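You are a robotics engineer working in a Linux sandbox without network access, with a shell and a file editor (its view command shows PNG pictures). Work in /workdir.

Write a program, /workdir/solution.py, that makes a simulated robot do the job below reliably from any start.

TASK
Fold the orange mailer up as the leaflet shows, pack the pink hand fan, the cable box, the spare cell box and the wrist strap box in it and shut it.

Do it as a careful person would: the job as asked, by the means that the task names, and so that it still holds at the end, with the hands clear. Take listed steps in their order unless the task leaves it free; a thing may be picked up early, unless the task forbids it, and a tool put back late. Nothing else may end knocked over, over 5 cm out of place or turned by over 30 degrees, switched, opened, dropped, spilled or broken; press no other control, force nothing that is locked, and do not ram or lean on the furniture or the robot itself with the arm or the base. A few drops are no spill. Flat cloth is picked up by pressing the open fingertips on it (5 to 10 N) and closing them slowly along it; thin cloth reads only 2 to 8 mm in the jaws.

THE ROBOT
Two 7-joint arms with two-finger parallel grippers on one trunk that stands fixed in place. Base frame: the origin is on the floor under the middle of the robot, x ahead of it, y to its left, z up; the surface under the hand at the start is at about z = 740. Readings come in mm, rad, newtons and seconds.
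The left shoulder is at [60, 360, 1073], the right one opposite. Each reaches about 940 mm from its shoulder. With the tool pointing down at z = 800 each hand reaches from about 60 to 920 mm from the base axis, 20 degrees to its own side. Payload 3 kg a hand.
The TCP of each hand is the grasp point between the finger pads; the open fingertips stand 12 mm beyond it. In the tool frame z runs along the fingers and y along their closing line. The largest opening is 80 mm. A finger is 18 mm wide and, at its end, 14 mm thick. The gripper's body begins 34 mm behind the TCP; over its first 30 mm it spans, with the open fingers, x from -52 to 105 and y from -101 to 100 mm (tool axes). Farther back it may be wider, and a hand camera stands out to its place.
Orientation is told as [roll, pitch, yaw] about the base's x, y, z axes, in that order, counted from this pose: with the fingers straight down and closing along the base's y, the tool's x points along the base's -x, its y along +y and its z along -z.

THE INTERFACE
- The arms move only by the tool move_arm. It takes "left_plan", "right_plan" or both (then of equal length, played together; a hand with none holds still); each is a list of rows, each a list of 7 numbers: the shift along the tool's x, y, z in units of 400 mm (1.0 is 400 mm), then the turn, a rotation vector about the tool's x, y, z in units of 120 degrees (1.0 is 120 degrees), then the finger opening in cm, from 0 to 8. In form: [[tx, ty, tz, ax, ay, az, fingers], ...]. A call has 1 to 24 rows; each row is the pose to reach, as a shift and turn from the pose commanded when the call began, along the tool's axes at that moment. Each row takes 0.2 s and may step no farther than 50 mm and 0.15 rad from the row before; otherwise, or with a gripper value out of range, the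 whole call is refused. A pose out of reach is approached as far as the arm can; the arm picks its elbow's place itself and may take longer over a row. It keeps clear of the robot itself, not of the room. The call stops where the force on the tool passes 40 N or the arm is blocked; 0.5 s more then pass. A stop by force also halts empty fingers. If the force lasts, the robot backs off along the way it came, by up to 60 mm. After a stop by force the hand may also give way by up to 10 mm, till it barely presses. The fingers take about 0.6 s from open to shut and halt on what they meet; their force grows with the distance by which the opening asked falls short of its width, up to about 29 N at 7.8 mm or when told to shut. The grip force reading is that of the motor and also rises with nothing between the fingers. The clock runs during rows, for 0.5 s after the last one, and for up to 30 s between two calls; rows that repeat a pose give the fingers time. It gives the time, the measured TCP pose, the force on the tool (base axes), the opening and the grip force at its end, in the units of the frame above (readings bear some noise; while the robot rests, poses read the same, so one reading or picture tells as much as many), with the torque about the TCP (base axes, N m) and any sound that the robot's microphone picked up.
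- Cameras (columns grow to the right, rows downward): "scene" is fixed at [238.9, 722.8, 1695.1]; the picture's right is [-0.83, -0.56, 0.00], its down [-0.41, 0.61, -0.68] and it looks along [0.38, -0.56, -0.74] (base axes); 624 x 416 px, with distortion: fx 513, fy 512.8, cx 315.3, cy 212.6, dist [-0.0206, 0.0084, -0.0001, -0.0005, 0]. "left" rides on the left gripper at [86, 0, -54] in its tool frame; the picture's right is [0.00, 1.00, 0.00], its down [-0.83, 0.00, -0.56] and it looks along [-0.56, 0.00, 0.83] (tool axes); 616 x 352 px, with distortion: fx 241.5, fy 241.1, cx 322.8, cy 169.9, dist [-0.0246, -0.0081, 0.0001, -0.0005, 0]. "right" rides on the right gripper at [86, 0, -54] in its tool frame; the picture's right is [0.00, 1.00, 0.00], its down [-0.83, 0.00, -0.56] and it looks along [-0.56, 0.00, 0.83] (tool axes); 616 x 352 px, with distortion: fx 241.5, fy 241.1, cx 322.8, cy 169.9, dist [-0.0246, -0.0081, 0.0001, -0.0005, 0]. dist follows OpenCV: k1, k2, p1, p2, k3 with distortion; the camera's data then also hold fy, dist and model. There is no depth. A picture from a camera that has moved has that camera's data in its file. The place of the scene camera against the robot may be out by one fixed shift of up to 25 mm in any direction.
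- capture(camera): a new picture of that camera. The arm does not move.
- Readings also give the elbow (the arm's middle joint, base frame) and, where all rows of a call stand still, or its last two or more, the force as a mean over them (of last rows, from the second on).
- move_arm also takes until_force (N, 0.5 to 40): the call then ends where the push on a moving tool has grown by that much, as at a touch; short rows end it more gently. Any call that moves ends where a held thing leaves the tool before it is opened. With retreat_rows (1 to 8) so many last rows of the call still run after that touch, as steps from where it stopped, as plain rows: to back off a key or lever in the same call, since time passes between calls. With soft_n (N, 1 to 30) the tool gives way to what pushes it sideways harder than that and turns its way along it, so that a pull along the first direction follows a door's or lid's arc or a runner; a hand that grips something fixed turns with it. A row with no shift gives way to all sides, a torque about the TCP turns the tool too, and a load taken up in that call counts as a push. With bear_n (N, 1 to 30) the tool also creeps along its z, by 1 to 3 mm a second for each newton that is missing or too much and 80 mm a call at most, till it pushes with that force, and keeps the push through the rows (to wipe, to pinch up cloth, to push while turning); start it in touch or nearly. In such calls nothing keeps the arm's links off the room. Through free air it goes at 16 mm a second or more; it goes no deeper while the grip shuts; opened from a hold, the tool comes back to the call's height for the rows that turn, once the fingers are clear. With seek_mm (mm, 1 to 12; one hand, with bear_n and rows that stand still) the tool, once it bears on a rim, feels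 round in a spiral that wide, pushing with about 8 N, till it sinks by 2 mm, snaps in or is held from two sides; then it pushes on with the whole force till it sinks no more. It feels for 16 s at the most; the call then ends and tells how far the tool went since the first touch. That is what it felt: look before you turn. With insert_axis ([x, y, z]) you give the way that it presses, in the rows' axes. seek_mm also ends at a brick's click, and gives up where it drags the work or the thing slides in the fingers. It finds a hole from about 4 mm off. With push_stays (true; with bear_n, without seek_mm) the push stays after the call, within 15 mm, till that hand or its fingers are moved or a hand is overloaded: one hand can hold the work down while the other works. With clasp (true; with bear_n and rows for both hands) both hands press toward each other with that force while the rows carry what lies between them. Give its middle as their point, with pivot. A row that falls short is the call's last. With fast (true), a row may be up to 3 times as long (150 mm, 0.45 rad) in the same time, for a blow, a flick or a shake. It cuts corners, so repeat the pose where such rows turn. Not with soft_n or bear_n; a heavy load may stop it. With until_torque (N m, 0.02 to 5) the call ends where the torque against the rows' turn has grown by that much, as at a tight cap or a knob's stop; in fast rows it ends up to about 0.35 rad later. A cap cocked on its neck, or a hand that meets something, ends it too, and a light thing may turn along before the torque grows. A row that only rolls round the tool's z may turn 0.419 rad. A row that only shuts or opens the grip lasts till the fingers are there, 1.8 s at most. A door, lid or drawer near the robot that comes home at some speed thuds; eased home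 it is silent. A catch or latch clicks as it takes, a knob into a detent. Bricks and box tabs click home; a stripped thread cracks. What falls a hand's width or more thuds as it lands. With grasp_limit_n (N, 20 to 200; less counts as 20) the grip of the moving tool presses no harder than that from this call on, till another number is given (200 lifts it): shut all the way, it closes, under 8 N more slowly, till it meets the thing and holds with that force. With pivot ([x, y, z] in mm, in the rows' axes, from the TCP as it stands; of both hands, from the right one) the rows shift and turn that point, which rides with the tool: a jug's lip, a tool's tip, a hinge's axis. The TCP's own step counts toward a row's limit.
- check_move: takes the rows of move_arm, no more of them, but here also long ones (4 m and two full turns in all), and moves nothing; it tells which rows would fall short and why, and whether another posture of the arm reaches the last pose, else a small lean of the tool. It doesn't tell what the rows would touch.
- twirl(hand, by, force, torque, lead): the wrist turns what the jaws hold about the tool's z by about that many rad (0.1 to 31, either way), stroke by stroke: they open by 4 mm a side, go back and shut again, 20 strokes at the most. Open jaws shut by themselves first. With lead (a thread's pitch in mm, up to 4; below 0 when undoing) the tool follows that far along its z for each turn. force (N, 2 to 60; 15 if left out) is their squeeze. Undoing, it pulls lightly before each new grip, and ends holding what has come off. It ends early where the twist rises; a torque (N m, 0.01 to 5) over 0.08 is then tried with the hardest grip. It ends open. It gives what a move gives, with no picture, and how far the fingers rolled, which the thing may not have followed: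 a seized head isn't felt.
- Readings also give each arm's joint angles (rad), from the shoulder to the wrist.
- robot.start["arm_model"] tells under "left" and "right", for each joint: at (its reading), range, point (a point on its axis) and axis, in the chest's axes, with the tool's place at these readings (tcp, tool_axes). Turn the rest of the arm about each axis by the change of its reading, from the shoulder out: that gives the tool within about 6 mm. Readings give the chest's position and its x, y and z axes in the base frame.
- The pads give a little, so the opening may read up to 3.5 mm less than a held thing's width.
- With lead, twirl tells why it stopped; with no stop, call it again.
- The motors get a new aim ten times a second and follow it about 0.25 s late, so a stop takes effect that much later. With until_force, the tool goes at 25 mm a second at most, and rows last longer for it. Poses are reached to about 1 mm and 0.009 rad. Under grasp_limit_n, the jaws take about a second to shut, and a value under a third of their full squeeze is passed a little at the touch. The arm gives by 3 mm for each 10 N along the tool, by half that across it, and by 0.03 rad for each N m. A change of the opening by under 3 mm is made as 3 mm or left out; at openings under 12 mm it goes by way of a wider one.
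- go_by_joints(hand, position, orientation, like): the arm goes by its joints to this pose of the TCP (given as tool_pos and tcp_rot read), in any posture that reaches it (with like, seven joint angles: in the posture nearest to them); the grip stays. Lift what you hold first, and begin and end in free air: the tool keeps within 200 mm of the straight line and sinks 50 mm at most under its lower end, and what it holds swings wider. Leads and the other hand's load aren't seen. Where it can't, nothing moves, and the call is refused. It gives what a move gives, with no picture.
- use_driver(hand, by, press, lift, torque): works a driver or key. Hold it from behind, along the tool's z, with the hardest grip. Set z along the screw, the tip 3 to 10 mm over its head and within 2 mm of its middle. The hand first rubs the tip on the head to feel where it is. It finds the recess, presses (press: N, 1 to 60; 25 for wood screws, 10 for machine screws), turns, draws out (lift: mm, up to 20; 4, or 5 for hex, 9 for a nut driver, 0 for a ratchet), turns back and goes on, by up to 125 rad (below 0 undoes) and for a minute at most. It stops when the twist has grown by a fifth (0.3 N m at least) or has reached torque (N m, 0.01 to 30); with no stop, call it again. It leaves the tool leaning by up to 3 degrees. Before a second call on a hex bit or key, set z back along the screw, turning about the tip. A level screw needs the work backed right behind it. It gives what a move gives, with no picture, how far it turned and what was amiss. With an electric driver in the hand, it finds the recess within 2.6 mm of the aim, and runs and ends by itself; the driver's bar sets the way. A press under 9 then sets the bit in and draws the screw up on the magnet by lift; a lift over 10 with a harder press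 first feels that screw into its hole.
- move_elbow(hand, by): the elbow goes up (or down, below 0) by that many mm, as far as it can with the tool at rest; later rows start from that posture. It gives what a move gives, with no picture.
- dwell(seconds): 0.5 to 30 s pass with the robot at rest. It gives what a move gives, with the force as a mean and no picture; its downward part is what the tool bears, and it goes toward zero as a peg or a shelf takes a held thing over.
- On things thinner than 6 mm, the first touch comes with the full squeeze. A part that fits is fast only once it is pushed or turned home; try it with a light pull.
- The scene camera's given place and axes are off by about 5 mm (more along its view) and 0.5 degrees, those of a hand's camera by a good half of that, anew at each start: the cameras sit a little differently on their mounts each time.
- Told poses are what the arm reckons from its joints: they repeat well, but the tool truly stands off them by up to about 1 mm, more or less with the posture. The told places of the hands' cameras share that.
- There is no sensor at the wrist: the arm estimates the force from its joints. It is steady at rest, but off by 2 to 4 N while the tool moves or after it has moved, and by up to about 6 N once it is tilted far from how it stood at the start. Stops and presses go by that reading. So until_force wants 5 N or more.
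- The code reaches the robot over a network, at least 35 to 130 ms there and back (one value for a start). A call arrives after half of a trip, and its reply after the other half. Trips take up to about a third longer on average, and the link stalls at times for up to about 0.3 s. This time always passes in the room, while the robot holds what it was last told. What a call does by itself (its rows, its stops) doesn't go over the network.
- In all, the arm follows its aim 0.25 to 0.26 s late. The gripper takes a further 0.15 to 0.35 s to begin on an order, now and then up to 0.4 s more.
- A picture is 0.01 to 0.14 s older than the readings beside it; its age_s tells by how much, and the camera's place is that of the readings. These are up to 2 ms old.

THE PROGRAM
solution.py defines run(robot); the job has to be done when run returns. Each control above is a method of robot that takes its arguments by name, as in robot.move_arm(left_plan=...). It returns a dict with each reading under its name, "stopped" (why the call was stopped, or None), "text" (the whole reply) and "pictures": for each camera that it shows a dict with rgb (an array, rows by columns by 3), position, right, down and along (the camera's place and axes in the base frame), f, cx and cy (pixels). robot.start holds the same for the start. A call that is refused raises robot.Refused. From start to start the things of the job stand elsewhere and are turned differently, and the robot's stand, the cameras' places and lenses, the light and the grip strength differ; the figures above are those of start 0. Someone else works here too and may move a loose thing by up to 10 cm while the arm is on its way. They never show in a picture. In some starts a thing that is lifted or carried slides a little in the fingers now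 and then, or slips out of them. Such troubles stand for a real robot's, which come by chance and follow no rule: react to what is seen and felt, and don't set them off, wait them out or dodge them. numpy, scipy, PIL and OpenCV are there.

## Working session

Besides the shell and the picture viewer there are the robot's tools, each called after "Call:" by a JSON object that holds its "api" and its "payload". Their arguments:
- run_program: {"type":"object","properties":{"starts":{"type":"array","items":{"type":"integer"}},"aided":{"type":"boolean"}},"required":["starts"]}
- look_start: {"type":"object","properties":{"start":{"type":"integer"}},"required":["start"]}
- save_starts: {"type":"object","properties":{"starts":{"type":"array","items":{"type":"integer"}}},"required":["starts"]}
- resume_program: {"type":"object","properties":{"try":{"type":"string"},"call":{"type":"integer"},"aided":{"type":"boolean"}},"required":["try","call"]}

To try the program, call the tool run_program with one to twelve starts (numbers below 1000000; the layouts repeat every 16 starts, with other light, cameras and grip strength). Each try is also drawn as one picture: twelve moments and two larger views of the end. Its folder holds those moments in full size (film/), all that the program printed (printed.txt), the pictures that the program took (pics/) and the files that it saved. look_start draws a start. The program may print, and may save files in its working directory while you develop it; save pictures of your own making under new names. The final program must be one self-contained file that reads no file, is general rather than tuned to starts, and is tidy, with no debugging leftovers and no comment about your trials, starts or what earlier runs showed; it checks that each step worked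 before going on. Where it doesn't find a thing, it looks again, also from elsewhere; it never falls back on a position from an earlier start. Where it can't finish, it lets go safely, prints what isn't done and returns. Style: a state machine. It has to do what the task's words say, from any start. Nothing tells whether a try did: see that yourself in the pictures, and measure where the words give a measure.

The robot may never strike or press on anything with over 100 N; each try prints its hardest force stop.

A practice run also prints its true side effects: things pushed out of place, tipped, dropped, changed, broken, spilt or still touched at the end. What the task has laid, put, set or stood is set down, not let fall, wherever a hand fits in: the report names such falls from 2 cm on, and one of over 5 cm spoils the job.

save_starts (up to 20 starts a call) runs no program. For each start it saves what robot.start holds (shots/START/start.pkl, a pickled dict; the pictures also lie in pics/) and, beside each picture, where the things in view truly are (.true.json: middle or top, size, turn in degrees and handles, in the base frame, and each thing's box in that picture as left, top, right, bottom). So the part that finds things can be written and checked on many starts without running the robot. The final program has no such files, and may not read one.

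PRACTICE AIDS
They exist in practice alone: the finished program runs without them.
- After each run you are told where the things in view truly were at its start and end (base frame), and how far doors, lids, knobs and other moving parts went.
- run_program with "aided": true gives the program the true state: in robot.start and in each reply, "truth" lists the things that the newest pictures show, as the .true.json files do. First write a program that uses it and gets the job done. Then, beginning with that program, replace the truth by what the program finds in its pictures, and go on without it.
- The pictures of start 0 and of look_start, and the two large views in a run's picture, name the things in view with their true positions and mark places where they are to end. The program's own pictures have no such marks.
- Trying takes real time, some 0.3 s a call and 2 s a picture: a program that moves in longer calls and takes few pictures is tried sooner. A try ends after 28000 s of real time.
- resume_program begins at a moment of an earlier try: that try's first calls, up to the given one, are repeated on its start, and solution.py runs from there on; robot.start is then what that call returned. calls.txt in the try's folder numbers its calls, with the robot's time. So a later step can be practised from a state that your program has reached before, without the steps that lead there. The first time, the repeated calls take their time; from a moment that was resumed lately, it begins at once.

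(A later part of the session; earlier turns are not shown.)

```bash
cd /workdir; sed -n 1,215p runs/101*/log.txt | cut -c1-190
```

```text
0  l[-306.4,20.7,271.6]F[0,-1,0]g80 r[300.0,20.6,271.4]F[-1,0,1]g80 M[489,-39,741]-90t0 Lbe=90 Lout=90 Ltop=90 Rbe=90 Rin=99 Rout=90 Rtop=80 tuck=3 !taken
## 544 move_mailer(front) t=912
545  r[261.7,-91.8,169.7]F[-1,-1,2]g70 F=90 Rfe=90
546  r[20.8,-69.1,104.6]F[-1,-2,0]g70 B=89 Lfe=90
547  cap Lin=89
## FAIL move_mailer(front): the mailer has been moved
## 547 recover t=916
548  r[21.1,-69.2,104.7]F[-1,-3,1]g70 
549  r[21.7,-69.6,159.9]F[-1,-2,-1]g70 
550  l[-306.4,20.8,271.5]F[0,-1,2]g80 
551  l[-317.8,20.7,325.6]F[1,-1,0]g80 
552  l[-317.7,20.8,325.3]F[1,0,0]g80 r[21.4,-69.1,300.5]F[-1,-1,-1]g70 
553  l[-306.4,20.9,271.4]F[1,-2,1]g80 r[299.3,20.5,271.9]F[-1,-2,1]g80 
554  l[-306.2,-89.5,271.6]F[0,0,0]g80 r[300.5,-88.5,271.7]F[-1,-2,2]g80 
557  l[-305.4,19.1,271.9]F[0,0,1]g80 r[300.7,19.3,272.3]F[-2,-1,1]g80 
558  l[-305.9,20.1,271.7]F[1,-1,1]g80 r[300.1,19.5,271.6]F[0,-2,2]g80 
  seen 490,-36,-90 agree 0.92 err 0.7,2.6,-0.5 
## 560 move_mailer(front) t=932
561  r[261.6,-91.1,170.2]F[0,0,1]g70 
562  r[22.2,-69.2,104.3]F[0,-1,0]g70 
564  r[21.6,-68.6,48.2]F[-1,-1,2]g70 
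565  r[21.7,-68.7,48.0]F[-1,-2,2]g3 
566  r[22.2,-68.3,47.9]F[2,-3,2]g3 M[489,15,741]-91t0  rsw12
567  r[20.8,-68.6,48.0]F[1,-3,2]g70 M[489,15,741]-90t0  rsw12
568  r[20.8,-68.5,48.1]F[-1,-2,0]g70  rsw12
569  r[21.3,-68.0,169.6]F[0,-2,-1]g70 
570  l[-306.7,-89.7,271.9]F[1,-1,1]g80 r[299.6,-90.3,271.3]F[-1,-1,2]g80 
573  l[-306.9,20.9,272.2]F[0,-3,2]g80 r[299.7,20.0,272.1]F[-2,-3,2]g80 
574  l[-307.1,20.3,271.2]F[0,0,1]g80 r[299.9,20.5,271.0]F[0,-2,1]g80 
577  l[-306.8,-89.1,271.9]F[0,-1,0]g80 r[299.6,-89.6,271.6]F[-1,-2,2]g80 
580  l[-306.9,20.4,272.5]F[0,-3,0]g80 r[299.2,20.6,271.9]F[-1,-3,1]g80 
581  l[-307.0,20.7,271.3]F[0,-2,0]g80 r[299.6,20.8,271.1]F[-2,-2,1]g80 
  seen 489,17,-91 agree 0.89 err 0.5,2.1,-0.6 
## 583 clear_away(wrist strap box) t=962
584  r[191.0,-37.4,200.1]F[-1,-1,1]g80 
585  r[190.8,-37.8,109.1]F[-1,-2,1]g80 
586  r[191.0,-37.8,109.3]F[-1,-2,2]g80 
588  r[193.3,-38.2,55.4]F[0,-3,1]g80 
590  r[193.4,-37.9,51.1]F[-1,-1,1]g80 
591  r[193.7,-37.8,19.0]F[0,-2,2]g80 
592  r[193.7,-37.8,19.1]F[0,-2,2]g49 
593  r[369.6,-101.8,31.9]F[0,-1,2]g49 
594  r[369.6,-102.2,20.5]F[-1,-2,2]g49 
595  r[369.5,-102.2,20.6]F[-1,-2,3]g56 
596  r[369.5,-102.1,44.4]F[-1,-1,-1]g56 
597  r[369.5,-101.9,135.1]F[0,-2,0]g56  rJ4=2.95
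598  l[-305.4,-90.4,271.7]F[0,-1,1]g80 r[301.2,-89.6,271.5]F[-1,-2,1]g80  rsw-13
601  l[-305.7,21.2,272.0]F[1,-1,0]g80 r[300.7,21.2,271.9]F[-2,-3,1]g80 
602  l[-305.6,20.8,271.6]F[0,-1,0]g80 r[300.4,20.7,271.0]F[-1,-1,1]g80 
605  l[-305.0,-90.2,271.5]F[-1,-1,1]g80 r[301.0,-89.7,271.6]F[-2,-1,2]g80  rsw-13
608  l[-305.7,19.3,272.4]F[1,-2,0]g80 r[300.3,19.7,272.1]F[-1,-1,1]g80 
609  l[-305.4,20.5,271.5]F[1,-2,2]g80 r[301.0,19.8,271.2]F[-1,-2,0]g80 
  seen 489,18,-90 agree 0.88 err 0.1,3.2,-0.5 
## 611 pack(wrist strap box) t=997
612  r[370.1,-101.9,200.0]F[-2,-1,1]g62  rsw-22
613  r[369.4,-102.6,109.7]F[0,-2,1]g62  rJ4=2.94
614  r[369.8,-102.2,109.7]F[-1,-2,2]g62  rJ4=2.94
616  r[368.9,-101.5,55.4]F[-1,-2,2]g62 
618  r[369.2,-101.2,51.1]F[0,-2,2]g62 
619  r[369.0,-100.7,19.2]F[0,-1,3]g62 
620  r[369.0,-100.7,19.1]F[0,-1,3]g33 
621  r[32.8,-34.3,124.4]F[0,-3,1]g33  rsw17
622  r[-65.3,-27.9,123.3]F[0,-3,0]g33  rsw21
624  r[-65.3,-28.3,80.6]F[0,-1,3]g33  rsw21
625  r[-65.4,-28.2,47.9]F[-2,0,1]g34  rsw21 !stopped in row 11 (right hand): the force on the tool changed by as much as was asked; the commanded pose now lies on the row's line,as far along
626  r[-65.6,-28.3,49.0]F[-3,-2,0]g40  rsw21
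627  r[-56.6,-28.7,71.4]F[-2,-1,-1]g40  rsw21
628  r[-56.1,-27.5,135.7]F[-2,-1,-1]g40  rsw21
629  r[-3.1,-49.3,150.8]F[-4,-1,1]g80  rsw19
630  r[11.7,-49.5,153.1]F[-2,-1,1]g80  rsw26
632  r[266.5,-51.6,213.2]F[-1,-1,1]g80  rJ3=1.95 rsw36
633  l[-305.8,-90.2,271.5]F[0,-2,1]g80 r[300.7,-89.2,273.1]F[-1,-1,1]g80  rJ3=2.09 rsw56
636  l[-306.6,20.6,272.4]F[1,0,2]g80 r[300.7,21.1,272.4]F[-1,-2,1]g80  rJ3=1.83 rsw50
637  r[300.6,22.2,391.2]F[0,-1,0]g80  rJ3=2.06 rsw54
638  r[299.7,20.5,390.0]F[-3,-1,1]g80 
639  r[300.2,20.2,271.3]F[-2,-1,2]g80 
640  r[300.2,20.3,271.4]F[-2,-1,2]g80 
641  l[-306.0,19.9,271.4]F[1,-1,1]g80 r[300.2,20.3,271.4]F[-2,-2,2]g80 
  seen 489,17,-91 agree 0.92 err 0.2,2.2,-0.6  hand[-8, 27] spar[-72, 18] cabl[-27, -25] wris[-95, -27]
## 643 move_mailer(front) t=1047
644  r[261.9,-92.2,169.4]F[-1,-1,0]g70 
645  r[21.6,-69.5,105.7]F[-1,-2,1]g70 
## FAIL move_mailer(front): the mailer has been moved
## 646 recover t=1054
647  l[-306.0,20.0,271.3]F[0,-1,1]g80 
648  l[-318.2,20.2,325.3]F[1,-1,0]g80 
649  r[22.2,-68.8,104.6]F[-1,-4,2]g70 
650  r[22.1,-69.1,160.1]F[0,-1,0]g70 
651  l[-318.0,20.2,325.0]F[1,-1,1]g80 r[22.3,-69.7,299.9]F[-2,-1,0]g70 
652  l[-305.9,19.5,271.0]F[0,0,3]g80 r[300.4,20.2,272.0]F[-2,-1,1]g80 
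653  l[-305.3,-89.8,271.3]F[2,-1,2]g80 r[301.3,-89.8,270.8]F[-1,1,1]g80 
656  l[-304.6,20.3,272.2]F[2,-1,2]g80 r[301.3,20.3,272.2]F[0,-1,-1]g80 
657  l[-304.9,20.6,271.4]F[2,-1,1]g80 r[301.4,20.5,271.4]F[-2,-2,0]g80 
  seen 489,16,-91 agree 0.93 err 0.3,1.3,-0.6 
## 659 move_mailer(front) t=1067
660  r[263.0,-92.0,169.6]F[0,-1,1]g70 
661  r[22.3,-69.6,104.7]F[-1,-1,2]g70 
663  r[23.5,-68.9,47.8]F[-1,-3,1]g70 
664  r[24.8,-68.6,47.7]F[-1,-4,1]g3 M[489,15,741]-91t0 
665  r[25.3,-68.7,48.0]F[-1,-2,1]g3 M[490,-40,741]-90t0 
666  r[24.9,-68.7,48.3]F[0,-3,1]g70 
667  r[24.9,-68.8,48.4]F[0,-3,0]g70 
668  r[25.3,-69.7,169.7]F[1,-2,-2]g70 
669  l[-303.0,-89.6,271.6]F[1,0,2]g80 r[303.3,-90.9,271.6]F[-2,0,1]g80 
672  l[-303.6,20.2,271.4]F[-1,0,1]g80 r[303.1,20.8,272.0]F[1,-2,1]g80 
673  l[-303.5,19.9,271.1]F[-1,0,1]g80 r[303.0,20.1,271.4]F[-1,-2,0]g80 
676  l[-302.9,-90.2,271.5]F[0,0,2]g80 r[303.1,-90.1,271.1]F[-1,-2,2]g80 
679  l[-303.3,20.5,271.9]F[1,-1,2]g80 r[303.4,19.9,271.8]F[-3,-3,1]g80 
680  l[-303.3,20.2,271.5]F[1,-1,0]g80 r[303.3,19.9,271.6]F[-2,-1,-1]g80 
  seen 490,-39,-90 agree 0.89 err 0.4,0.9,0.0 
## 682 turn_wing(1) t=1097
683  l[-2.5,-86.2,117.4]F[0,0,3]g80 r[211.6,103.3,159.2]F[-3,-2,3]g0  lsw15
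685  l[-2.7,-83.2,57.5]F[1,-3,2]g80 r[160.8,103.2,159.0]F[-4,-3,3]g0  lsw18
686  l[-2.5,-80.6,48.4]F[2,-2,2]g80  lsw18
687  l[-3.1,-80.8,41.9]F[0,-1,23]g80  lsw17
688  r[88.8,50.8,159.2]F[0,-3,3]g45 Rw=128
689  r[73.9,57.2,160.1]F[-2,-3,1]g32 Rw=145 lid=-2 HH13:pilot/body
690  l[-3.2,-80.9,41.8]F[-1,-2,22]g80 r[74.0,57.3,160.2]F[-3,-2,1]g32  lsw17
691  r[206.4,47.4,159.6]F[-6,-1,3]g52 Rw=86 HH13:pilot/body
692  l[-290.6,-49.6,142.1]F[3,-1,1]g80 r[279.5,0.9,182.6]F[-2,-1,1]g0 
693  l[-304.1,-89.2,271.8]F[0,-1,1]g80 r[302.2,-89.3,271.5]F[-2,-1,1]g80 
696  l[-304.1,19.3,272.4]F[1,0,1]g80 r[302.2,20.3,272.6]F[-2,-2,0]g80 
697  r[302.2,20.4,271.2]F[-2,0,0]g80 
698  l[-303.9,20.7,271.5]F[0,-2,2]g80 r[302.2,20.3,271.4]F[-2,1,1]g80 
701  l[-304.0,-89.8,271.6]F[1,-1,2]g80 r[302.0,-89.7,271.0]F[-1,-1,1]g80 
704  l[-303.5,19.7,271.3]F[-1,1,2]g80 r[302.3,19.7,272.3]F[-1,0,1]g80 
705  r[301.4,20.4,272.2]F[1,-2,2]g80 
706  l[-304.2,20.6,271.4]F[-1,0,3]g80 r[301.5,20.3,272.3]F[1,-2,2]g80 
  seen 490,-39,-90 agree 0.89 err -0.2,1.0,0.0 Rw=87/86
## 708 turn_wing(-1) t=1153
709  l[-213.3,102.7,159.6]F[0,-2,3]g0 r[0.7,-87.7,117.2]F[-1,-3,0]g80 
711  l[-163.1,102.2,159.4]F[0,-3,3]g0 r[0.9,-84.3,56.9]F[0,-3,2]g80  lsw12
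712  r[0.5,-81.3,48.2]F[0,-3,1]g80 
713  r[1.4,-81.1,42.3]F[-1,0,26]g80 
714  r[1.4,-81.1,42.3]F[0,-2,25]g80 
715  l[-90.7,49.4,159.0]F[-2,-2,2]g45 Lw=126 lid=1 lsw13
716  l[-76.3,56.4,160.3]F[-1,-1,2]g32 Lw=144 lid=-2 HH12:body/pilot lsw14
717  l[-76.3,56.5,160.3]F[-1,-1,2]g32 r[1.5,-81.2,42.3]F[0,-1,24]g80  lsw14
718  l[-208.7,46.6,160.1]F[2,-2,2]g53 Lw=85 HH14:body/pilot
719  l[-281.2,0.1,181.9]F[2,-2,1]g0 r[289.6,-50.6,142.2]F[-2,-3,2]g80 
720  l[-303.6,-90.5,271.4]F[1,0,1]g80 r[302.3,-90.5,271.4]F[0,-1,1]g80 
723  l[-304.0,18.7,272.6]F[0,0,2]g80 r[301.9,18.4,272.4]F[-2,-2,0]g80 
724  r[302.2,19.8,272.2]F[-1,0,1]g80 
725  l[-304.3,20.2,271.4]F[-1,-1,1]g80 r[302.4,19.8,271.6]F[-1,-1,2]g80 
  seen 491,-39,-90 agree 0.90 err 0.5,0.5,-0.3 Lw=87/85
## 727 shut(1) t=1200
728  l[-283.8,-1.2,187.0]F[0,-2,2]g80 lid=-0
729  l[-181.2,-3.5,129.4]F[0,-1,2]g80  lsw20
731  l[-122.4,-3.8,100.8]F[0,-1,2]g80  lsw25
732  l[-122.6,-3.7,95.2]F[1,-1,3]g80  lsw26
733  l[-122.0,-5.9,87.5]F[1,0,33]g80  lsw26
734  l[-122.8,-6.1,87.8]F[1,0,24]g80  lsw26
735  r[-25.9,60.0,317.8]F[0,-1,1]g80 
736  r[-24.9,64.4,250.3]F[0,-4,2]g80 
737  r[-25.2,63.9,250.5]F[0,-4,2]g5 lid=1
738  r[-26.8,28.8,205.6]F[-2,-5,9]g6 M[489,-41,741]-90t0 lid=3 tuck=96
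739  l[-124.9,-5.3,86.5]F[0,-1,17]g80 r[-26.9,28.8,205.4]F[-2,-4,9]g5  lsw26
740  r[-26.0,34.0,231.4]F[-2,-3,3]g5 B=90 tuck=52
741  r[-25.7,33.7,231.5]F[-4,-3,2]g30 lid=2 tuck=46
742  r[-26.0,30.4,306.2]F[-3,-2,0]g30 
743  r[-25.9,106.7,207.5]F[0,-2,1]g0 
744  r[-26.5,-9.5,139.2]F[-2,0,2]g0 Lw=89 lid=58
745  r[-26.5,-9.6,138.8]F[0,0,1]g78 
746  r[-27.2,-44.7,156.2]F[0,-2,1]g75 Rw=88 lid=53 tuck=45
747  r[-26.9,-38.8,133.9]F[-1,-7,7]g46 lid=56 tuck=112
748  r[-26.9,-45.9,114.7]F[-3,-6,6]g46 lid=65 tuck=113
749  r[-26.5,-57.2,128.9]F[-1,1,2]g72 F=89 tuck=104
750  r[-28.1,-60.4,116.0]F[-3,-1,3]g71 Lin=91 lid=72 tuck=102 !stopped in row 15 (right hand): the force on the tool passed its limit at 45 N (the readings are from after the stop); the comm
## FAIL shut(1): stopped in row 15 (right hand): the force on the tool passed its limit at 45 N (the readings are from after the stop); the commanded pose is now the measured one
## 750 recover t=1265
751  r[-27.8,-60.4,116.1]F[-2,-1,5]g71 
752  r[-26.8,-62.3,169.9]F[0,-2,0]g71 Ltop=89
753  l[-125.5,-4.9,86.5]F[0,-1,6]g80  lsw26
754  l[-264.4,-4.4,114.7]F[2,-2,1]g80 Rtop=79 lsw16
755  l[-264.2,-4.5,299.7]F[1,-1,1]g80 r[-27.2,-61.2,298.8]F[0,-2,0]g71 
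756  l[-303.4,19.8,272.1]F[1,-2,1]g80 r[287.8,19.2,271.0]F[-2,-2,2]g80 
757  l[-305.1,20.5,271.0]F[0,-2,1]g80 r[301.4,23.0,269.9]F[-1,-2,1]g80 
758  r[301.8,20.6,271.7]F[-1,-1,1]g80 
759  l[-305.2,21.1,271.8]F[-1,-2,2]g80 
760  l[-305.0,-88.5,271.0]F[0,-1,2]g80 r[301.8,-88.3,271.1]F[0,-1,2]g80 
763  l[-304.7,20.3,272.1]F[-1,0,1]g80 r[301.3,20.0,272.4]F[-1,-2,1]g80 
764  l[-304.7,21.6,271.8]F[0,-2,1]g80 r[301.4,21.6,271.9]F[-1,-2,-1]g80 
  seen 489,-42,-90 agree 0.96 err -0.1,-1.4,-0.4 lid=73/72 tuck=98/102 Rw=90/89 Lw=75/89
## 766 shut(1) t=1288
767  l[-282.5,-1.4,186.5]F[-1,-1,3]g80 
768  l[-180.2,-3.7,129.4]F[0,-1,2]g80 
770  l[-119.9,-4.2,100.8]F[0,-1,2]g80  lsw16
771  l[-120.0,-4.3,94.7]F[1,-1,4]g80  lsw17
772  l[-120.2,-6.2,87.3]F[3,2,31]g80 Lin=86 Ltop=94 lsw17
773  l[-120.1,-6.2,87.4]F[3,2,22]g80  lsw17
774  r[-23.8,-14.0,132.6]F[1,-1,0]g0 
775  r[-23.6,-10.9,138.8]F[1,-3,-1]g0 
776  r[-23.9,-11.1,138.1]F[1,-2,0]g78 
777  r[-23.7,-46.1,154.8]F[0,-1,0]g75 
778  r[-24.6,-41.5,133.9]F[0,-10,6]g48 B=85 lid=78 tuck=96
779  r[-24.6,-49.3,114.4]F[-1,-9,7]g48 lid=87 tuck=91
780  r[-24.3,-58.8,128.4]F[0,-1,-1]g72 B=89 lid=84 tuck=95
781  r[-24.2,-65.6,92.6]F[0,-4,3]g69 lid=89 tuck=90
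782  r[-24.4,-66.5,86.9]F[0,-10,11]g68 B=90 lid=92 tuck=88
783  l[-120.3,-6.2,87.5]F[3,2,21]g80 r[-24.4,-66.4,86.9]F[0,-10,11]g69  lsw17
784  r[-24.1,-65.3,112.9]F[0,-2,-1]g70 
785  l[-294.0,-12.8,204.3]F[1,0,0]g80 r[-24.1,-65.9,192.8]F[-1,-2,0]g70 
786  l[-298.7,-17.7,212.5]F[1,-1,1]g80 r[-24.1,-65.9,192.9]F[1,-2,0]g70 
787  l[-301.2,-90.4,271.7]F[1,-1,0]g80 r[305.6,-90.8,272.2]F[-3,-1,0]g80 
790  l[-301.3,19.3,272.3]F[0,-1,1]g80 r[304.8,19.5,272.2]F[-2,-2,1]g80 
791  r[304.6,19.3,271.9]F[-2,-2,0]g80 
792  l[-302.2,19.6,271.0]F[0,-2,1]g80 
793  l[-302.2,19.5,271.2]F[0,-2,2]g80 r[304.6,19.9,271.6]F[0,-2,1]g80 
  seen 489,-42,-90 agree 0.96 err 0.2,-0.5,-0.2 lid=88/92 tuck=88/nan Rw=85/nan Lw=77/88
## end 795
```

```bash
cd /workdir; cat dev/job.py
```

```text
from contextlib import suppress
from collections import Counter
from functools import partial
from pack import *
# ---------------------------------------------------------------- the state machine


class Job:
    """Each state is a method that returns the next one. After every piece of hand work
    comes `check`, which looks at the mailer, and `choose`, which goes by what was seen."""

    TRIES = 12

    def __init__(self, robot):
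        self.arms = Arms(robot)
        self.scene = Scene(self.arms)
        self.station = None
        self.expected, self.tries = {}, Counter()

    def run(self, state):
        while state:
            try:
                state = state()
            except (StepFailed, self.arms.robot.Refused) as trouble:
                print("Backing off:", trouble)
                state = self.recover

    def attempt(self, state, subject, *details):
        self.tries[state, subject] += 1
        return partial(state, subject, *details) if self.tries[state, subject] <= self.TRIES else self.give_up

    def with_room(self, zone, frames, *work):
        """That piece of work, or first the clearing away of goods that lie in its zone."""
        for name in Planner(self.scene).in_the_way(zone, frames):
            return self.attempt(self.clear_away, name, [(zone, frames)])
        return self.attempt(*work)

    def astray(self):
        """Whether the mailer needs bringing to the station; once a wing is in, its handle is out of reach."""
        mailer = self.scene.mailer
        packing = len(self.scene.latched) == 2 and self.scene.goods
        mark, play, spin = (250 * REAR, 15, 9) if mailer["back"] < 35 else (MIDDLE, 130 if packing else 45, 14)
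        shift = np.linalg.norm(mailer.frame().point(mark) - self.station.point(mark))
        wings_in = max(mailer["wing", side] for side in SIDES) > 30
        return not wings_in and (shift > play or abs(wrap(mailer["yaw"] - self.station.yaw)) > spin)

    def survey(self):
        self.scene.survey()
        self.station = Planner(self.scene).station()
        return self.check

    def check(self):
        self.scene.track(self.expected)
        self.expected = {}
        return self.choose

    def choose(self):
        scene, mailer = self.scene, self.scene.mailer
        if scene.missing():
            return self.attempt(self.search_goods, len(scene.packed))
        planner = Planner(scene)
        flat = [flap for flap in FLAPS if mailer[flap.name] < flap.enough and mailer["back"] < 35]
        for leeway, flap, side in product((ENOUGH, *SCANT) if len(flat) == 2 else (ENOUGH,), flat, SIDES):
            if planner.can_fold(flap, mailer.frame(side), leeway):
                return self.with_room(flap_zone(mailer, flap), [mailer.frame()], self.raise_flap, flap, side)
        if flat or self.astray():
            goals = planner.place_to_fold(flat[0], self.station) if flat else [self.station]
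            handles = [flap for flap in FLAPS if flap not in flat] if mailer["back"] < 35 else FLAPS[:1]
            flap, camera, frames = planner.route(handles, goals)
            return self.with_room(slide_zone(mailer, flap), frames, self.move_mailer, flap, camera, frames)
        ears = [s for s in SIDES if min(mailer["front ear", s], mailer["back ear", s]) < 55 and mailer["outer", s] < 15]
        if mailer["back"] < 77 and len(ears) == 2:
            return self.with_room(STATION_ZONE, [self.station], self.raise_back, self.station.side)
        for side in ears:
            return self.attempt(self.turn_ears, side)
        for side in set(SIDES) - scene.latched:
            return self.attempt(self.lock_side, side)
        for name, good in scene.packed.items():
            if isinstance(good, Fan) and len(scene.packed) == 1 and mailer.frame().local(good.frame().origin)[1] < 20:
                return self.attempt(self.stow_fan, name)
        grips = {name: planner.grip(name)[1] for name in GOODS if name in scene.goods}
        for name, grip in grips.items():
            if grip:
                return self.attempt(self.pack, name) if grip.packs else self.attempt(self.clear_away, name, [])
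        if grips:
            hemmed_in = [name for name in grips if planner.distance(name, mailer.frame()) < 70]
            return self.attempt(self.move_mailer, *planner.way_aside(hemmed_in[0])) if hemmed_in else self.give_up
        if mailer["lid"] > 83:
            return None
        for side in SIDES:
            if mailer["wing", side] < 68 and mailer["lid"] < 20:
                return self.attempt(self.turn_wing, side)
        slope = 90 - mailer["lid"]
        if slope < 50 and (ridge(slope) + 68.6 * ray(slope - mailer["tuck"]))[1] < -80:
            return self.attempt(self.reopen, self.station.side)
        return self.attempt(self.shut, self.station.side)

    def search_goods(self, _):
        scene = self.scene
        if len(scene.latched) == 2:
            self.arms.go("right", upright(scene.mailer.frame(), (270, -50, 200), OUT))
            look_inside(scene, "right")
        scene.find_goods(scene.wide_views())
        return self.check

    def clear_away(self, name, claims):
        mailer = self.scene.mailer
        park(self.scene, name, claims + [(card_zone(mailer), [mailer.frame()]), (STATION_ZONE, [self.station])])
        return self.check

    def raise_flap(self, flap, side):
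        self.expected = {flap.name: flap.enough + 10}
        flap.fold(self.scene, self.scene.mailer.frame(side), retry=self.tries[self.raise_flap, flap] - 1)
        return self.check

    def move_mailer(self, flap, camera, frames):
        slide(self.scene, flap, camera, frames)
        return self.check

    def raise_back(self, side):
        self.expected = {"back": 85, "lid": 1, "tuck": 3}
        fold_back_wall(self.scene, self.scene.mailer.frame(side))
        return self.check

    def turn_ears(self, side):
        fold_ears(self.scene, self.scene.mailer.frame(side))
        self.expected = {("back ear", side): 79, ("front ear", side): 79}
        return self.check

    def lock_side(self, side):
        self.expected = {(name, side): 90 for name in SIDE_WALL}
        if fold_side(self.scene, self.scene.mailer.frame(side)):
            self.scene.latched.add(side)
        return self.check

    def pack(self, name):
        put_in = pack_fan if isinstance(GOODS[name], Fan) else pack_carton
        look_inside(self.scene, put_in(self.scene, name))
        return self.check

    def stow_fan(self, name):
        look_inside(self.scene, push_fan_back(self.scene, self.scene.packed[name]))
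        return self.check

    def turn_wing(self, side):
        self.expected = {("wing", side): 82}
        fold_wing(self.scene, self.scene.mailer.frame(side))
        return self.check

    def shut(self, side):
        self.expected = {"lid": 90, "tuck": 90, ("wing", 1): 90, ("wing", -1): 90}
        shut_lid(self.scene, self.scene.mailer.frame(side))
        return self.check

    def reopen(self, side):
        self.expected = {"lid": 8}
        reopen_lid(self.scene, self.scene.mailer.frame(side))
        return self.check

    def recover(self):
        self.tries[self.recover] += 1
        if self.tries[self.recover] > 5 * self.TRIES:
            return self.give_up
        self.arms.back_off()
        self.scene.rest()
        return self.check if self.scene.mailer else self.survey

    def give_up(self):
        scene, undone = self.scene, []
        if len(scene.latched) < 2:
            undone.append("the mailer is not folded up")
        undone += [f"the {name} is not packed" for name in GOODS if name not in scene.packed]
        print("Not done:", ", ".join(undone + ["the mailer is not shut"]))
        with suppress(StepFailed, self.arms.robot.Refused):
            self.arms.back_off()


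def run(robot):
    job = Job(robot)
    job.run(job.survey)
```

```bash
cd /workdir; cat dev/fold.py
```

```text
from functools import partial
from contextlib import suppress
from model import *
# ---------------------------------------------------------------- folding
# Poses are given in the mailer's frame, mirrored so that X points to the working hand.
# Card springs back by almost half, so each crease is bent well past square and held.

OUT, REAR = vec(1, 0, 0), vec(0, 1, 0)
WALL, RIM = 76.5, 78.2                       # heights of the front and the side walls
DOUBLE_WALL = 9.4


def leaning(toward, degrees):
    """A finger direction, tipped from straight down."""
    return toward * sind(degrees) - UP * cosd(degrees)


def upright(frame, p, camera=-REAR, gap=80):
    return frame.pose(p, -UP, camera, gap)


def pin_pose(frame, spot, toward, lean, gap):
    """Fingertips on the flat blank, the hand leaning away from the work."""
    return frame.pose((*spot, CARD + 9 * sind(lean)), leaning(toward, lean), -toward, gap)


class Rake:
    """Both fingers side by side, swinging a panel about its crease with their flanks."""

    GAP = 50

    def __init__(self, frame, crease, inward, length):
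        self.frame, self.crease, self.inward, self.length = frame, vec(*crease, 0), inward, length

    def pose(self, u, z, lean=0.0, skew=0.0, roll=0.0):
        """The leading edge of the tips lies u inside the crease and z over the table."""
        Q = turn(UP, skew) @ turn(self.inward, -roll) @ turn(np.cross(self.inward, UP), lean)
        ahead = Q @ self.inward
        return self.frame.pose(self.crease + self.inward * u + UP * z - 9 * ahead, Q @ -UP, -ahead, self.GAP)

    def at(self, angle, lean, depth, push):
        """The pose that holds the panel at this angle, the tips depth mm past its free edge."""
        out, inner = vec(-cosd(angle), sind(angle)), vec(sind(angle), cosd(angle))
        edge = vec(0, CARD / 2) + out * self.length - inner * CARD / 2
        slope = min(lean, 90 - angle)
        return self.pose(*(edge + depth * vec(sind(slope), -cosd(slope)) + push * vec(cosd(lean), sind(lean))), lean)

    def hover(self, z):
        return self.pose(-self.length - 10, z)

    def walk_under(self, arms, push, lean):
        """Get the fingertips lower than the cut edge of a flat panel: one finger lifts the
        edge a little by friction, the other steps in beside it. Returns the shift felt."""
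        hand, inward, u = self.frame.worker, self.frame.direction(self.inward), -self.length
        skew, roll = np.degrees(vec(4.0, 7.0) / (self.GAP + 28))
        arms.go(hand, self.pose(u - 10, 6, 0, skew), step=20)
        idle = arms.force(hand)
        arms.go(hand, [self.pose(u - 10, z, 0, skew) for z in (2, -2)], step=1.2)
        over_table = (arms.force(hand) - idle)[2] > 1.5
        z = floor = arms.pose(hand).p[2] - TABLE_Z - TIP + 0.4 if over_table else 1.4
        arms.go(hand, [self.pose(u - 10, z, 0, skew), self.pose(u - 1, z, 0, skew)], step=2.5)
        u -= 1
        for _ in range(7):
            lack = push + (arms.force(hand) - idle) @ inward
            z -= arms.pose(hand).p[2] - TABLE_Z - TIP - floor
            if lack < 1.0:
                break
            u += min(3.0, lack / 2.2)
            arms.go(hand, self.pose(u, z, 0, skew), step=1.5)
        else:
            raise StepFailed("the fingers found no edge to push on")
        felt = (arms.pose(hand).p - self.pose(-self.length - 1.3, 0).p) @ inward
        arms.go(hand, [self.pose(u, z + 3.5, 0, skew, roll), self.pose(u + 2, z + 3.5, 0, 0, roll),
                       self.pose(u + 0.5, z + 3.5, 0, -skew, roll), self.pose(u + 3, z + 7.5, 0.85 * lean, -skew),
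                       self.pose(u + 4, z + 7.5, lean)], step=2)
        if (idle - arms.force(hand)) @ inward < 0.4 * push:
            raise StepFailed("the edge slipped off the fingers")
        return inward * felt + UP * floor


class Flap:
    """An end panel of the flat blank: it is raked upright and then serves as a handle."""

    def __init__(self, name, crease, length, inset, overbend, seconds, enough):
        self.name, self.crease, self.length, self.inset = name, crease, length, inset
        self.overbend, self.seconds, self.enough = overbend, seconds, enough
        self.inward = -np.sign(crease) * REAR

    def rake(self, frame):
        return Rake(frame, (12, self.crease), self.inward, self.length)

    def raked(self, frame, angle, slack=0.0):
        return self.rake(frame).at(angle, np.interp(angle, [10, 40, 95, 148], [8, 16, 19, 30]),
                                   np.interp(angle, [10, 45, 80], [5, 6, 13]), np.interp(angle, [10, 30], [5, 3]) - slack)

    def pinned(self, frame):
        return pin_pose(frame, (-12, self.crease + self.inward[1] * self.inset), -self.inward, 21, 80)

    def handle(self, frame, camera, angle=93, gap=0):
        rising = UP * sind(angle) - self.inward * cosd(angle)
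        return frame.pose(vec(25, self.crease, CARD / 2) + (self.length - 41) * rising, -rising, camera * OUT, gap)

    def fold(self, scene, frame, retry):
        """The helper pins the blank down, at a slightly different spot on each retry."""
        arms, worker, helper = scene.arms, frame.worker, frame.helper
        rake, angle = self.rake(frame), scene.mailer[self.name]
        pin = self.pinned(frame).moved(retry % 3 * frame.direction(8 * OUT - 4 * self.inward))
        start = rake.hover(0) if angle < 10 else self.raked(frame, angle, slack=20)
        arms.together({helper: [pin.at_height(130), pin.at_height(45)], worker: [start.at_height(130), start.moved(40 * UP)]})
        scene.confirm(worker)
        arms.press(helper, pin, 11)
        if angle < 10:
            felt = rake.walk_under(arms, push=12, lean=8)
        else:
            felt = np.zeros(3)
            arms.go(worker, start, step=10)
        angles = [a for a in (*sweep(10, 45, 4), *sweep(45, self.overbend, 7)) if a > angle]
        arms.go(worker, [self.raked(frame, a).moved(felt) for a in angles], step=10)
        arms.wait(self.seconds)
        arms.go(worker, [self.raked(frame, a).moved(felt) for a in sweep(self.overbend, 52, 9)])
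        arms.rise(130)


FLAPS = (Flap("front", crease=-69, length=75.6, inset=115, overbend=148, seconds=12, enough=76),
         Flap("tuck", crease=278.7, length=68.6, inset=87, overbend=122, seconds=3, enough=52))


def slide(scene, flap, camera, frames):
    """Draw the mailer over the table by a raised flap."""
    arms, hand = scene.arms, frames[0].worker
    grip = flap.handle(frames[0], camera, max(scene.mailer[flap.name], 82), 70)
    if scene.mailer["back"] > 35:
        arms.go(hand, grip.moved(frames[0].direction((240, -20, 0))).at_height(170))
    arms.go(hand, [grip.at_height(170), grip.at_height(105)])
    scene.confirm(hand, play=18)
    arms.go(hand, grip, step=10)
    arms.jaws(hand, 0)
    if not 1.5 < arms.gap(hand) < 6:
        raise StepFailed("the flap is not in the jaws")
    arms.go(hand, [flap.handle(frame, camera, 90 if scene.latched else 93) for frame in frames], step=12, swing=0.06)
    scene.mailer.update(x=frames[-1].x, y=frames[-1].y, yaw=frames[-1].yaw)
    arms.release(hand, 70)
    arms.go(hand, arms.aim[hand].at_height(170), step=25)


def tuck_grip(frame, angle, tuck, gap=0):
    """The hold on the tuck with back wall and lid at one angle; tuck counts from the table."""
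    rising = vec(0, cosd(tuck), sind(tuck))
    return frame.pose(vec(-15, 69 + 209.4 * cosd(angle), CARD / 2 + 209.4 * sind(angle)) + 27 * rising, -rising, OUT, gap)


def fold_back_wall(scene, frame):
    """Lift back wall and lid by the tuck, then push them over from behind."""
    arms, worker, helper = scene.arms, frame.worker, frame.helper

    def behind(radius, angle, gap, lean):
        spot = vec(45, 69, CARD / 2) + turn(OUT, angle) @ vec(0, radius, -CARD / 2)
        return frame.pose(spot, leaning(-REAR, lean), OUT, gap, across=14 + gap / 2)

    def at_root(angle):
        return behind(66, angle, 80, np.interp(angle, [125, 150], [16, 8]))

    pin = pin_pose(frame, (-181, 0), OUT, 26, 60)
    arms.go(helper, [pin.moved(frame.direction((-70, 0, 90))), pin.at_height(40)])
    scene.confirm(worker)
    arms.press(helper, pin, 9)
    angle = scene.mailer["back"]
    if angle < 35:
        grip = tuck_grip(frame, angle, 97, 80)
        arms.go(worker, grip.moved(75 * UP))
        arms.go(worker, grip, step=10)
        arms.jaws(worker, 0)
        if not 1.5 < arms.gap(worker) < 6:
            raise StepFailed("the tuck is not in the jaws")
        arms.go(worker, [tuck_grip(frame, a, np.interp(a, [0, 60, 128], [97, 120, 86])) for a in sweep(angle, 128, 5)])
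        arms.wait(3)
        arms.go(worker, [tuck_grip(frame, a, np.interp(a, [68, 100, 128], [70, 98, 86])) for a in sweep(128, 68, 5)])
        arms.release(worker, 50)
        scene.mailer.update(back=62, tuck=2)
        angle = 62
        arms.go(worker, upright(frame, (0, 203, 263), OUT, 50))
    arms.go(worker, [behind(305, angle - 4.5, 0, 0), behind(270, angle - 7, 0, 0)])
    arms.go(worker, [behind(np.interp(a, [60, 110], [258, 250]), a, np.interp(a, [70, 120], [0, 80]),
                            np.interp(a, [60, 125], [0, 16])) for a in sweep(angle - 7, 125, 6)])
    arms.go(worker, [behind(r, 125, 80, 16) for r in sweep(250, 66, 20)] + [at_root(a) for a in sweep(125, 150, 3)])
    arms.wait(12)
    arms.go(worker, [at_root(a) for a in sweep(150, 125, 5)] + [behind(r, 125, 80, 16) for r in sweep(66, 250, 25)]
            + [behind(250, a, 80, np.interp(a, [90, 125], [0, 16])) for a in sweep(125, 78, 6)])
    arms.together({worker: [arms.aim[worker].moved(60 * UP), upright(frame, (250, 60, 300), OUT)],
                   helper: [pin.moved(frame.direction((-20, 0, 30))), pin.moved(frame.direction((-90, 0, 110)))]})


def clamp_pose(frame, lift, gap):
    """The helper's hold on the front wall: in the jaws, its top edge under the palm."""
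    return frame.pose((-84.5, -69, WALL - 43 + lift), leaning(OUT, 7), -OUT, gap)


def take_clamp(scene, frame):
    arms, helper = scene.arms, frame.helper
    arms.go(helper, [upright(frame, (-240, -75, 170), -OUT, 50), clamp_pose(frame, 70, 50)])
    scene.confirm(frame.worker)
    arms.go(helper, clamp_pose(frame, 12, 50), step=12)
    arms.swing_elbow(helper, -26)
    arms.jaws(helper, 14)
    arms.bear_down(helper, clamp_pose(frame, 0, 14), 3)      # the palm is to bear the press, not the pads
    arms.jaws(helper, 0)
    if not 1.5 < arms.gap(helper) < 6:
        raise StepFailed("the front wall is not in the jaws")
    arms.bear_down(helper, arms.aim[helper], np.clip((25 - arms.force(helper)[2]) / 3, 3, 8))


def drop_clamp(arms, frame):
    arms.jaws(frame.helper, 30)
    arms.go(frame.helper, clamp_pose(frame, 6, 30))
    arms.release(frame.helper)
    arms.swing_elbow(frame.helper, 60)
    arms.go(frame.helper, [clamp_pose(frame, 70, 30), upright(frame, (-240, -75, 170), -OUT, 30)])


def ear_pose(frame, end, angle, slack=0.0):
    """The inner face of one finger on an ear; end is 1 for the back ear and -1 for the front."""
    def along(a):
        return vec(cosd(a), -end * sind(a), 0)

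    heading = np.clip(angle, -18 if end > 0 else 35, 90)
    roll = np.interp(angle, [0, 20, 45, 80, 120], [27, 22, 16, 15, 13] if end > 0 else [0, 0, 0, 0, 10])
    gap = np.interp(angle, [0, 40, 90], [80, 80, 18] if end > 0 else [48, 36, 18])
    radius = np.interp(angle, [0, 35, 90, 125], [47 if end > 0 else 54, 47, 46, 53])
    Q = turn(OUT, np.interp(angle, [0, 30], [0, 7]) * (end > 0)) @ turn(REAR, roll)
    spot = vec(110, end * 71, 42) + radius * along(angle) + (CARD / 2 + slack) * along(angle - 90) + 9 * along(heading)
    return frame.pose(spot - gap / 2 * Q @ along(heading - 90), Q @ -UP, Q @ along(heading) * end, gap)


def fold_ears(scene, frame):
    """Turn the two ears of one side in, the back one first."""
    arms, worker = scene.arms, frame.worker
    take_clamp(scene, frame)
    for end, angle, slack, approach in ((1, -18, 16, [(40, 0, 60), (40, 0, 0)]), (-1, 0, 26, [(0, 0, 45)])):
        start = ear_pose(frame, end, angle, slack)
        arms.go(worker, [start.moved(frame.direction(shift)) for shift in approach] + [start], step=25)
        arms.go(worker, [ear_pose(frame, end, a) for a in sweep(angle - 5, 146, 8)], step=13)
        arms.wait(8)
        arms.go(worker, [ear_pose(frame, end, a) for a in sweep(146, 72, 10)] + [ear_pose(frame, end, 72).moved(45 * UP)])
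    arms.go(worker, upright(frame, (240, -60, 130), gap=30))
    drop_clamp(arms, frame)


def side_pose(frame, x, z, gap, roll=0.0, pitch=5.0):
    """The jaws across a side wall, with the inner corner of the outer fingertip at x, z."""
    Q = turn(OUT, pitch) @ turn(REAR, roll)
    return frame.pose(vec(x, 0, z) - Q @ OUT * gap / 2, Q @ -UP, Q @ -REAR, gap)


def latch_side(arms, frame):
    """Pinch the rolled wall upright and press it down with the palm. Tells whether its tabs clicked."""
    worker, clicks = frame.worker, arms.clicks
    pinch = side_pose(frame, 114.7, 36.5, DOUBLE_WALL)

    def press(gap):
        """Rocking lets the pinched wall slide between the pads."""
        arms.jaws(worker, gap)
        arms.bear_down(worker, pinch.opened(gap).moved(frame.direction(OUT)), 11)
        arms.go(worker, [arms.aim[worker].turned(REAR, a) for a in (2.5, -2.5, 2.5, -2.5, 0)], swing=0.03)

    # The box jerks as the wall snaps in, so the helper gives it play.
    loose = clamp_pose(frame, 7, 6.5).moved(frame.direction(1.5 * REAR))
    arms.go(frame.helper, clamp_pose(frame, 1, 0), step=3)
    arms.jaws(frame.helper, loose.gap)
    for gap in (8.5, 7.5, 9.2, 8, 9.2, 7, 8.5, 9.4):
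        with suppress(StepFailed):           # the wall is still in the jaws, so the work can go on
            arms.go(frame.helper, loose, step=4)
            for _ in range(3):
                arms.go(worker, [pinch.opened(4)] * 5, step=2)
                if arms.gap(worker) < DOUBLE_WALL + 0.3:
                    break
                arms.jaws(worker, arms.gap(worker) + 5)
            press(gap)
            if arms.clicks > clicks:         # the tabs click on entering their slots; this seats them
                press(DOUBLE_WALL)
        if arms.clicks > clicks:
            return True
    return False


def fold_side(scene, frame):
    """Raise a side wall, roll it over the ears and press its tabs home. Tells whether they clicked."""
    arms, worker = scene.arms, frame.worker
    rake, hand = Rake(frame, (113.2, 0), -OUT, 155), partial(side_pose, frame)

    def raked(angle):
        return rake.at(angle, np.interp(angle, [4, 15, 40], [10, 25, 36]), np.interp(angle, [4, 20, 35], [5, 23, 28]), 4)

    def raising(angle):
        return hand(113.2 + 151 * cosd(angle) - np.interp(angle, [20, 80], [5, 2]), 151 * sind(angle) - 20.5,
                    np.interp(angle, [30, 70], [80, 45]), np.interp(angle, [20, 80], [14, 10]), np.interp(angle, [20, 80], [0, 5]))

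    def on_inner_wall(bend, distance):
        rim = vec(113.2 - 6.6 * sind(bend / 2), 76.7 + 6.6 * cosd(bend / 2))
        return rim + distance * vec(-sind(bend), cosd(bend)) + CARD / 2 * vec(cosd(bend), sind(bend))

    def astride(inner_x, z, outer_x, roll):
        gap = (outer_x - inner_x) / cosd(roll)
        return hand(outer_x, z - gap * sind(roll), gap, roll)

    def rolling(bend):
        distance = min(np.interp(bend, [80, 130], [52, 62]), 41 / max(sind(bend - 90), 0.1))
        return astride(*on_inner_wall(bend, distance), np.interp(bend, [78, 95, 110], [134, 130, 115.5]),
                       np.interp(bend, [100, 135], [10, 0]))

    take_clamp(scene, frame)
    creases = [(name, frame.side) for name in SIDE_WALL[:3]]

    def edge_height():
        return np.dot((75.2, 6.6, 73.7), sind(np.cumsum([scene.mailer[name] for name in creases])))

    curl = scene.mailer[creases[1]] + scene.mailer[creases[2]]
    if edge_height() < 42 and curl < 60:
        arms.go(worker, rake.hover(40))
        if edge_height() < 13:
            felt = rake.walk_under(arms, push=6, lean=10)
        else:
            felt = np.zeros(3)
            arms.go(worker, rake.pose(-165, 5, 10), step=6)
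        arms.go(worker, [raked(a).moved(felt) for a in (*sweep(4, 24, 2.5), *sweep(24, 58, 5))])
        arms.wait(2)
        arms.go(worker, [raked(a).moved(felt) for a in sweep(58, 15, 8)] + [rake.pose(-175, 40), rake.pose(-175, 100)])
        scene.glance(worker, dict(zip(creases, (19, 6, 7))))
        if edge_height() < 42:
            raise StepFailed("the side wall has not risen")
    if curl < 60:
        arms.go(worker, [hand(285, 100, 80, 14, 0), hand(285, 35, 80, 14, 0)])
        arms.go(worker, [raising(a) for a in sweep(20, 95, 5)])
        arms.go(worker, [hand(*on_inner_wall(bend, 44), 34, 10) for bend in sweep(15, 88, 7)])
        x, z = on_inner_wall(88, 44)
        arms.go(worker, hand(x, z, 0, 10))
        arms.go(worker, [astride(x + 3 + t * (54 - x), z + 16, x + 3 + t * (131 - x), 10) for t in np.linspace(0, 1, 7)])
        arms.go(worker, [rolling(bend) for bend in sweep(76, 112, 4)])
    else:
        arms.go(worker, [hand(215, 130, 80, 40), hand(200, 48, 80, 40)], step=25)
        arms.go(worker, [hand(114.7 + 64 * cosd(a), max(48, 64 * sind(a)), 80, 40) for a in sweep(30, 90, 6)], step=8)
    arms.go(worker, [rolling(bend) for bend in (*sweep(108, 136, 4), *sweep(136, 156, 2.5))], step=8)
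    arms.go(worker, hand(115, 36, 18), step=3)
    latched = latch_side(arms, frame)
    arms.go(worker, hand(114.7, 40, 7.5).opened(36), step=5)
    arms.release(worker, 36)
    arms.go(worker, [arms.aim[worker].moved(70 * UP), upright(frame, (280, -30, 150), gap=36)])
    drop_clamp(arms, frame)
    return latched


def fold_wing(scene, frame):
    """Poke a wing of the upright lid forward while the helper's palm holds the box down."""
    arms, worker, helper = scene.arms, frame.worker, frame.helper

    def poking(angle, slack=0.0):
        x = 102.3 + 48 * cosd(angle) + CARD / 2 * sind(angle)
        y = 69 - 48 * sind(angle) + CARD / 2 * cosd(angle) + slack + np.interp(angle, [80, 100], [14, 0])
        gap = max(0, 73 - y)
        return frame.pose((x, y + gap / 2, 157), leaning(-OUT, 78), -UP, gap)

    out, aside = frame.direction(OUT), upright(frame, (280, 0, 170), OUT, 0)
    way = [upright(frame, p) for p in ((-290, -50, 130), (-2, -87, WALL + 29), (-2, -84, WALL - 31))]
    arms.together({helper: way[:2], worker: [aside, poking(0, 18).moved(50 * out)]})
    scene.confirm(helper)
    arms.together({helper: way[2], worker: poking(0, 18)}, step=15)
    arms.press(helper, upright(frame, (-2, -81, WALL - 46)), 10)
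    arms.go(worker, [poking(a) for a in sweep(-5, 146, 6)])
    arms.wait(10)
    arms.go(worker, [poking(a) for a in sweep(146, 100, 10)] + [poking(100).moved(100 * out)])
    arms.together({worker: aside, helper: way[1::-1]})


def ray(slope):
    """The direction of a lid that rises at this slope from its hinge."""
    return vec(0, -cosd(slope), sind(slope))


def ridge(slope, x=-25):
    """A point on the crease between lid and tuck."""
    return vec(x, 69, WALL) + 134.7 * ray(slope)


def hold_box(scene, frame):
    """Lay the helper's fingertips on a side wall, just outside the lid's swing. Returns the way back."""
    arms, helper = scene.arms, frame.helper
    hold = frame.pose((-109.5 - scene.hold_trim, -5, RIM + 9), leaning(OUT, 82), UP, 80)
    way = [upright(frame, (-300, -20, 200)), upright(frame, (-280, 0, 170), OUT), hold.moved(frame.direction((-60, 0, 40)))]
    arms.go(helper, way)
    scene.confirm(frame.worker)
    arms.go(helper, [hold.moved(frame.direction((-20, 0, 15))), hold.moved(12 * UP)], step=15)
    arms.press(helper, hold, 10)
    return way[::-1]


def reopen_lid(scene, frame):
    """Lift a lid whose tuck has missed the box, with a finger under the tuck."""
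    arms, worker = scene.arms, frame.worker

    def under_tuck(slope, x=76):
        return frame.pose(ridge(slope, x) + 5 * ray(slope) + 46 * ray(slope - 90), leaning(-OUT, 78), UP, 0)

    way_back, slope = hold_box(scene, frame), max(90 - scene.mailer["lid"], 25)
    way = [upright(frame, (300, -20, 200), gap=0), upright(frame, (280, 0, 200), -OUT, 0)]
    arms.go(worker, [*way, under_tuck(slope, 150)])
    arms.go(worker, under_tuck(slope), step=10)
    arms.go(worker, [under_tuck(a) for a in sweep(slope, 112, 4)])
    arms.wait(6)
    arms.go(worker, [under_tuck(a) for a in sweep(112, 60, 6)] + [under_tuck(60, 170)], step=20)
    arms.together({worker: way[::-1], frame.helper: way_back})


def shut_lid(scene, frame):
    """Crease the tuck, lower the lid, steer the tuck in behind the front wall and press the lid home."""
    arms, worker, helper = scene.arms, frame.worker, frame.helper

    def fork(tuck, gap, radius=27):
        return frame.pose(ridge(slope) + radius * ray(slope - tuck), -ray(slope - tuck), OUT, gap)

    def lowering(slope):
        spot = ridge(slope) - np.interp(slope, [30, 80], [21, 12]) * ray(slope) + CARD / 2 * ray(slope + 90)
        return frame.pose(spot, leaning(-REAR, np.interp(slope, [30, 80], [30, 8])), OUT, 0, across=14)

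    def astride(slope, tuck, gap=None):
        """One fingertip on the lid and the other on the tuck."""
        on_lid = ridge(slope) - 35 * ray(slope) + CARD / 2 * ray(slope + 90)
        span = ridge(slope) + 44 * ray(slope - tuck) + CARD / 2 * ray(slope - tuck + 90) - on_lid
        gap = gap or np.linalg.norm(span)
        return frame.pose(on_lid, np.cross(OUT, span), OUT, gap, across=-gap / 2)

    def check_hold():
        if not arms.still_presses(helper):
            scene.hold_trim = max(scene.hold_trim - 2, -4)
            raise StepFailed("the box is no longer held")

    slope, tuck = 90 - scene.mailer["lid"], scene.mailer["tuck"]
    way_back = hold_box(scene, frame)
    if slope > 80 and tuck < 35:
        arms.go(worker, [upright(frame, (260, 60, 315), OUT), fork(tuck, 80, 95)])
        arms.go(worker, fork(tuck, 80), step=15)
        arms.jaws(worker, 5)
        arms.go(worker, [fork(a, 5) for a in sweep(tuck, 100, 5)])
        arms.wait(8)
        arms.go(worker, [fork(a, 5) for a in sweep(100, 58, 7)])
        arms.jaws(worker, 30)
        arms.go(worker, [fork(58, 30, 90), fork(20, 30, 90)])
    arms.go(worker, [lowering(slope + 10).moved(40 * UP), lowering(slope + 10)])
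    check_hold()
    try:
        arms.go(worker, [lowering(a) for a in sweep(slope + 10, 30, 4)], until_force=20)
    except StepFailed:                       # a wing has come down on the helper's fingers
        scene.hold_trim = min(scene.hold_trim + 2, 4)
        raise
    arms.jaws(worker, 78)
    check_hold()
    arms.go(worker, [astride(30, 0, 78), astride(35, 40)], step=12)
    arms.go(worker, [astride(35, a) for a in sweep(40, 112, 4.5)])
    check_hold()
    arms.go(worker, [astride(a, 112) for a in sweep(35, 25, 1.5)])
    arms.go(worker, [astride(24, a) for a in sweep(112, 50, 8)])
    arms.go(worker, [astride(a, 2 * a, 70) for a in sweep(24, 1, 1.5)])
    arms.go(worker, arms.aim[worker].moved(-9 * UP), step=1.5)
    arms.wait(12)
    arms.go(worker, arms.aim[worker].moved(30 * UP), step=5)
    arms.together({worker: arms.aim[worker].moved(80 * UP), helper: way_back})
```

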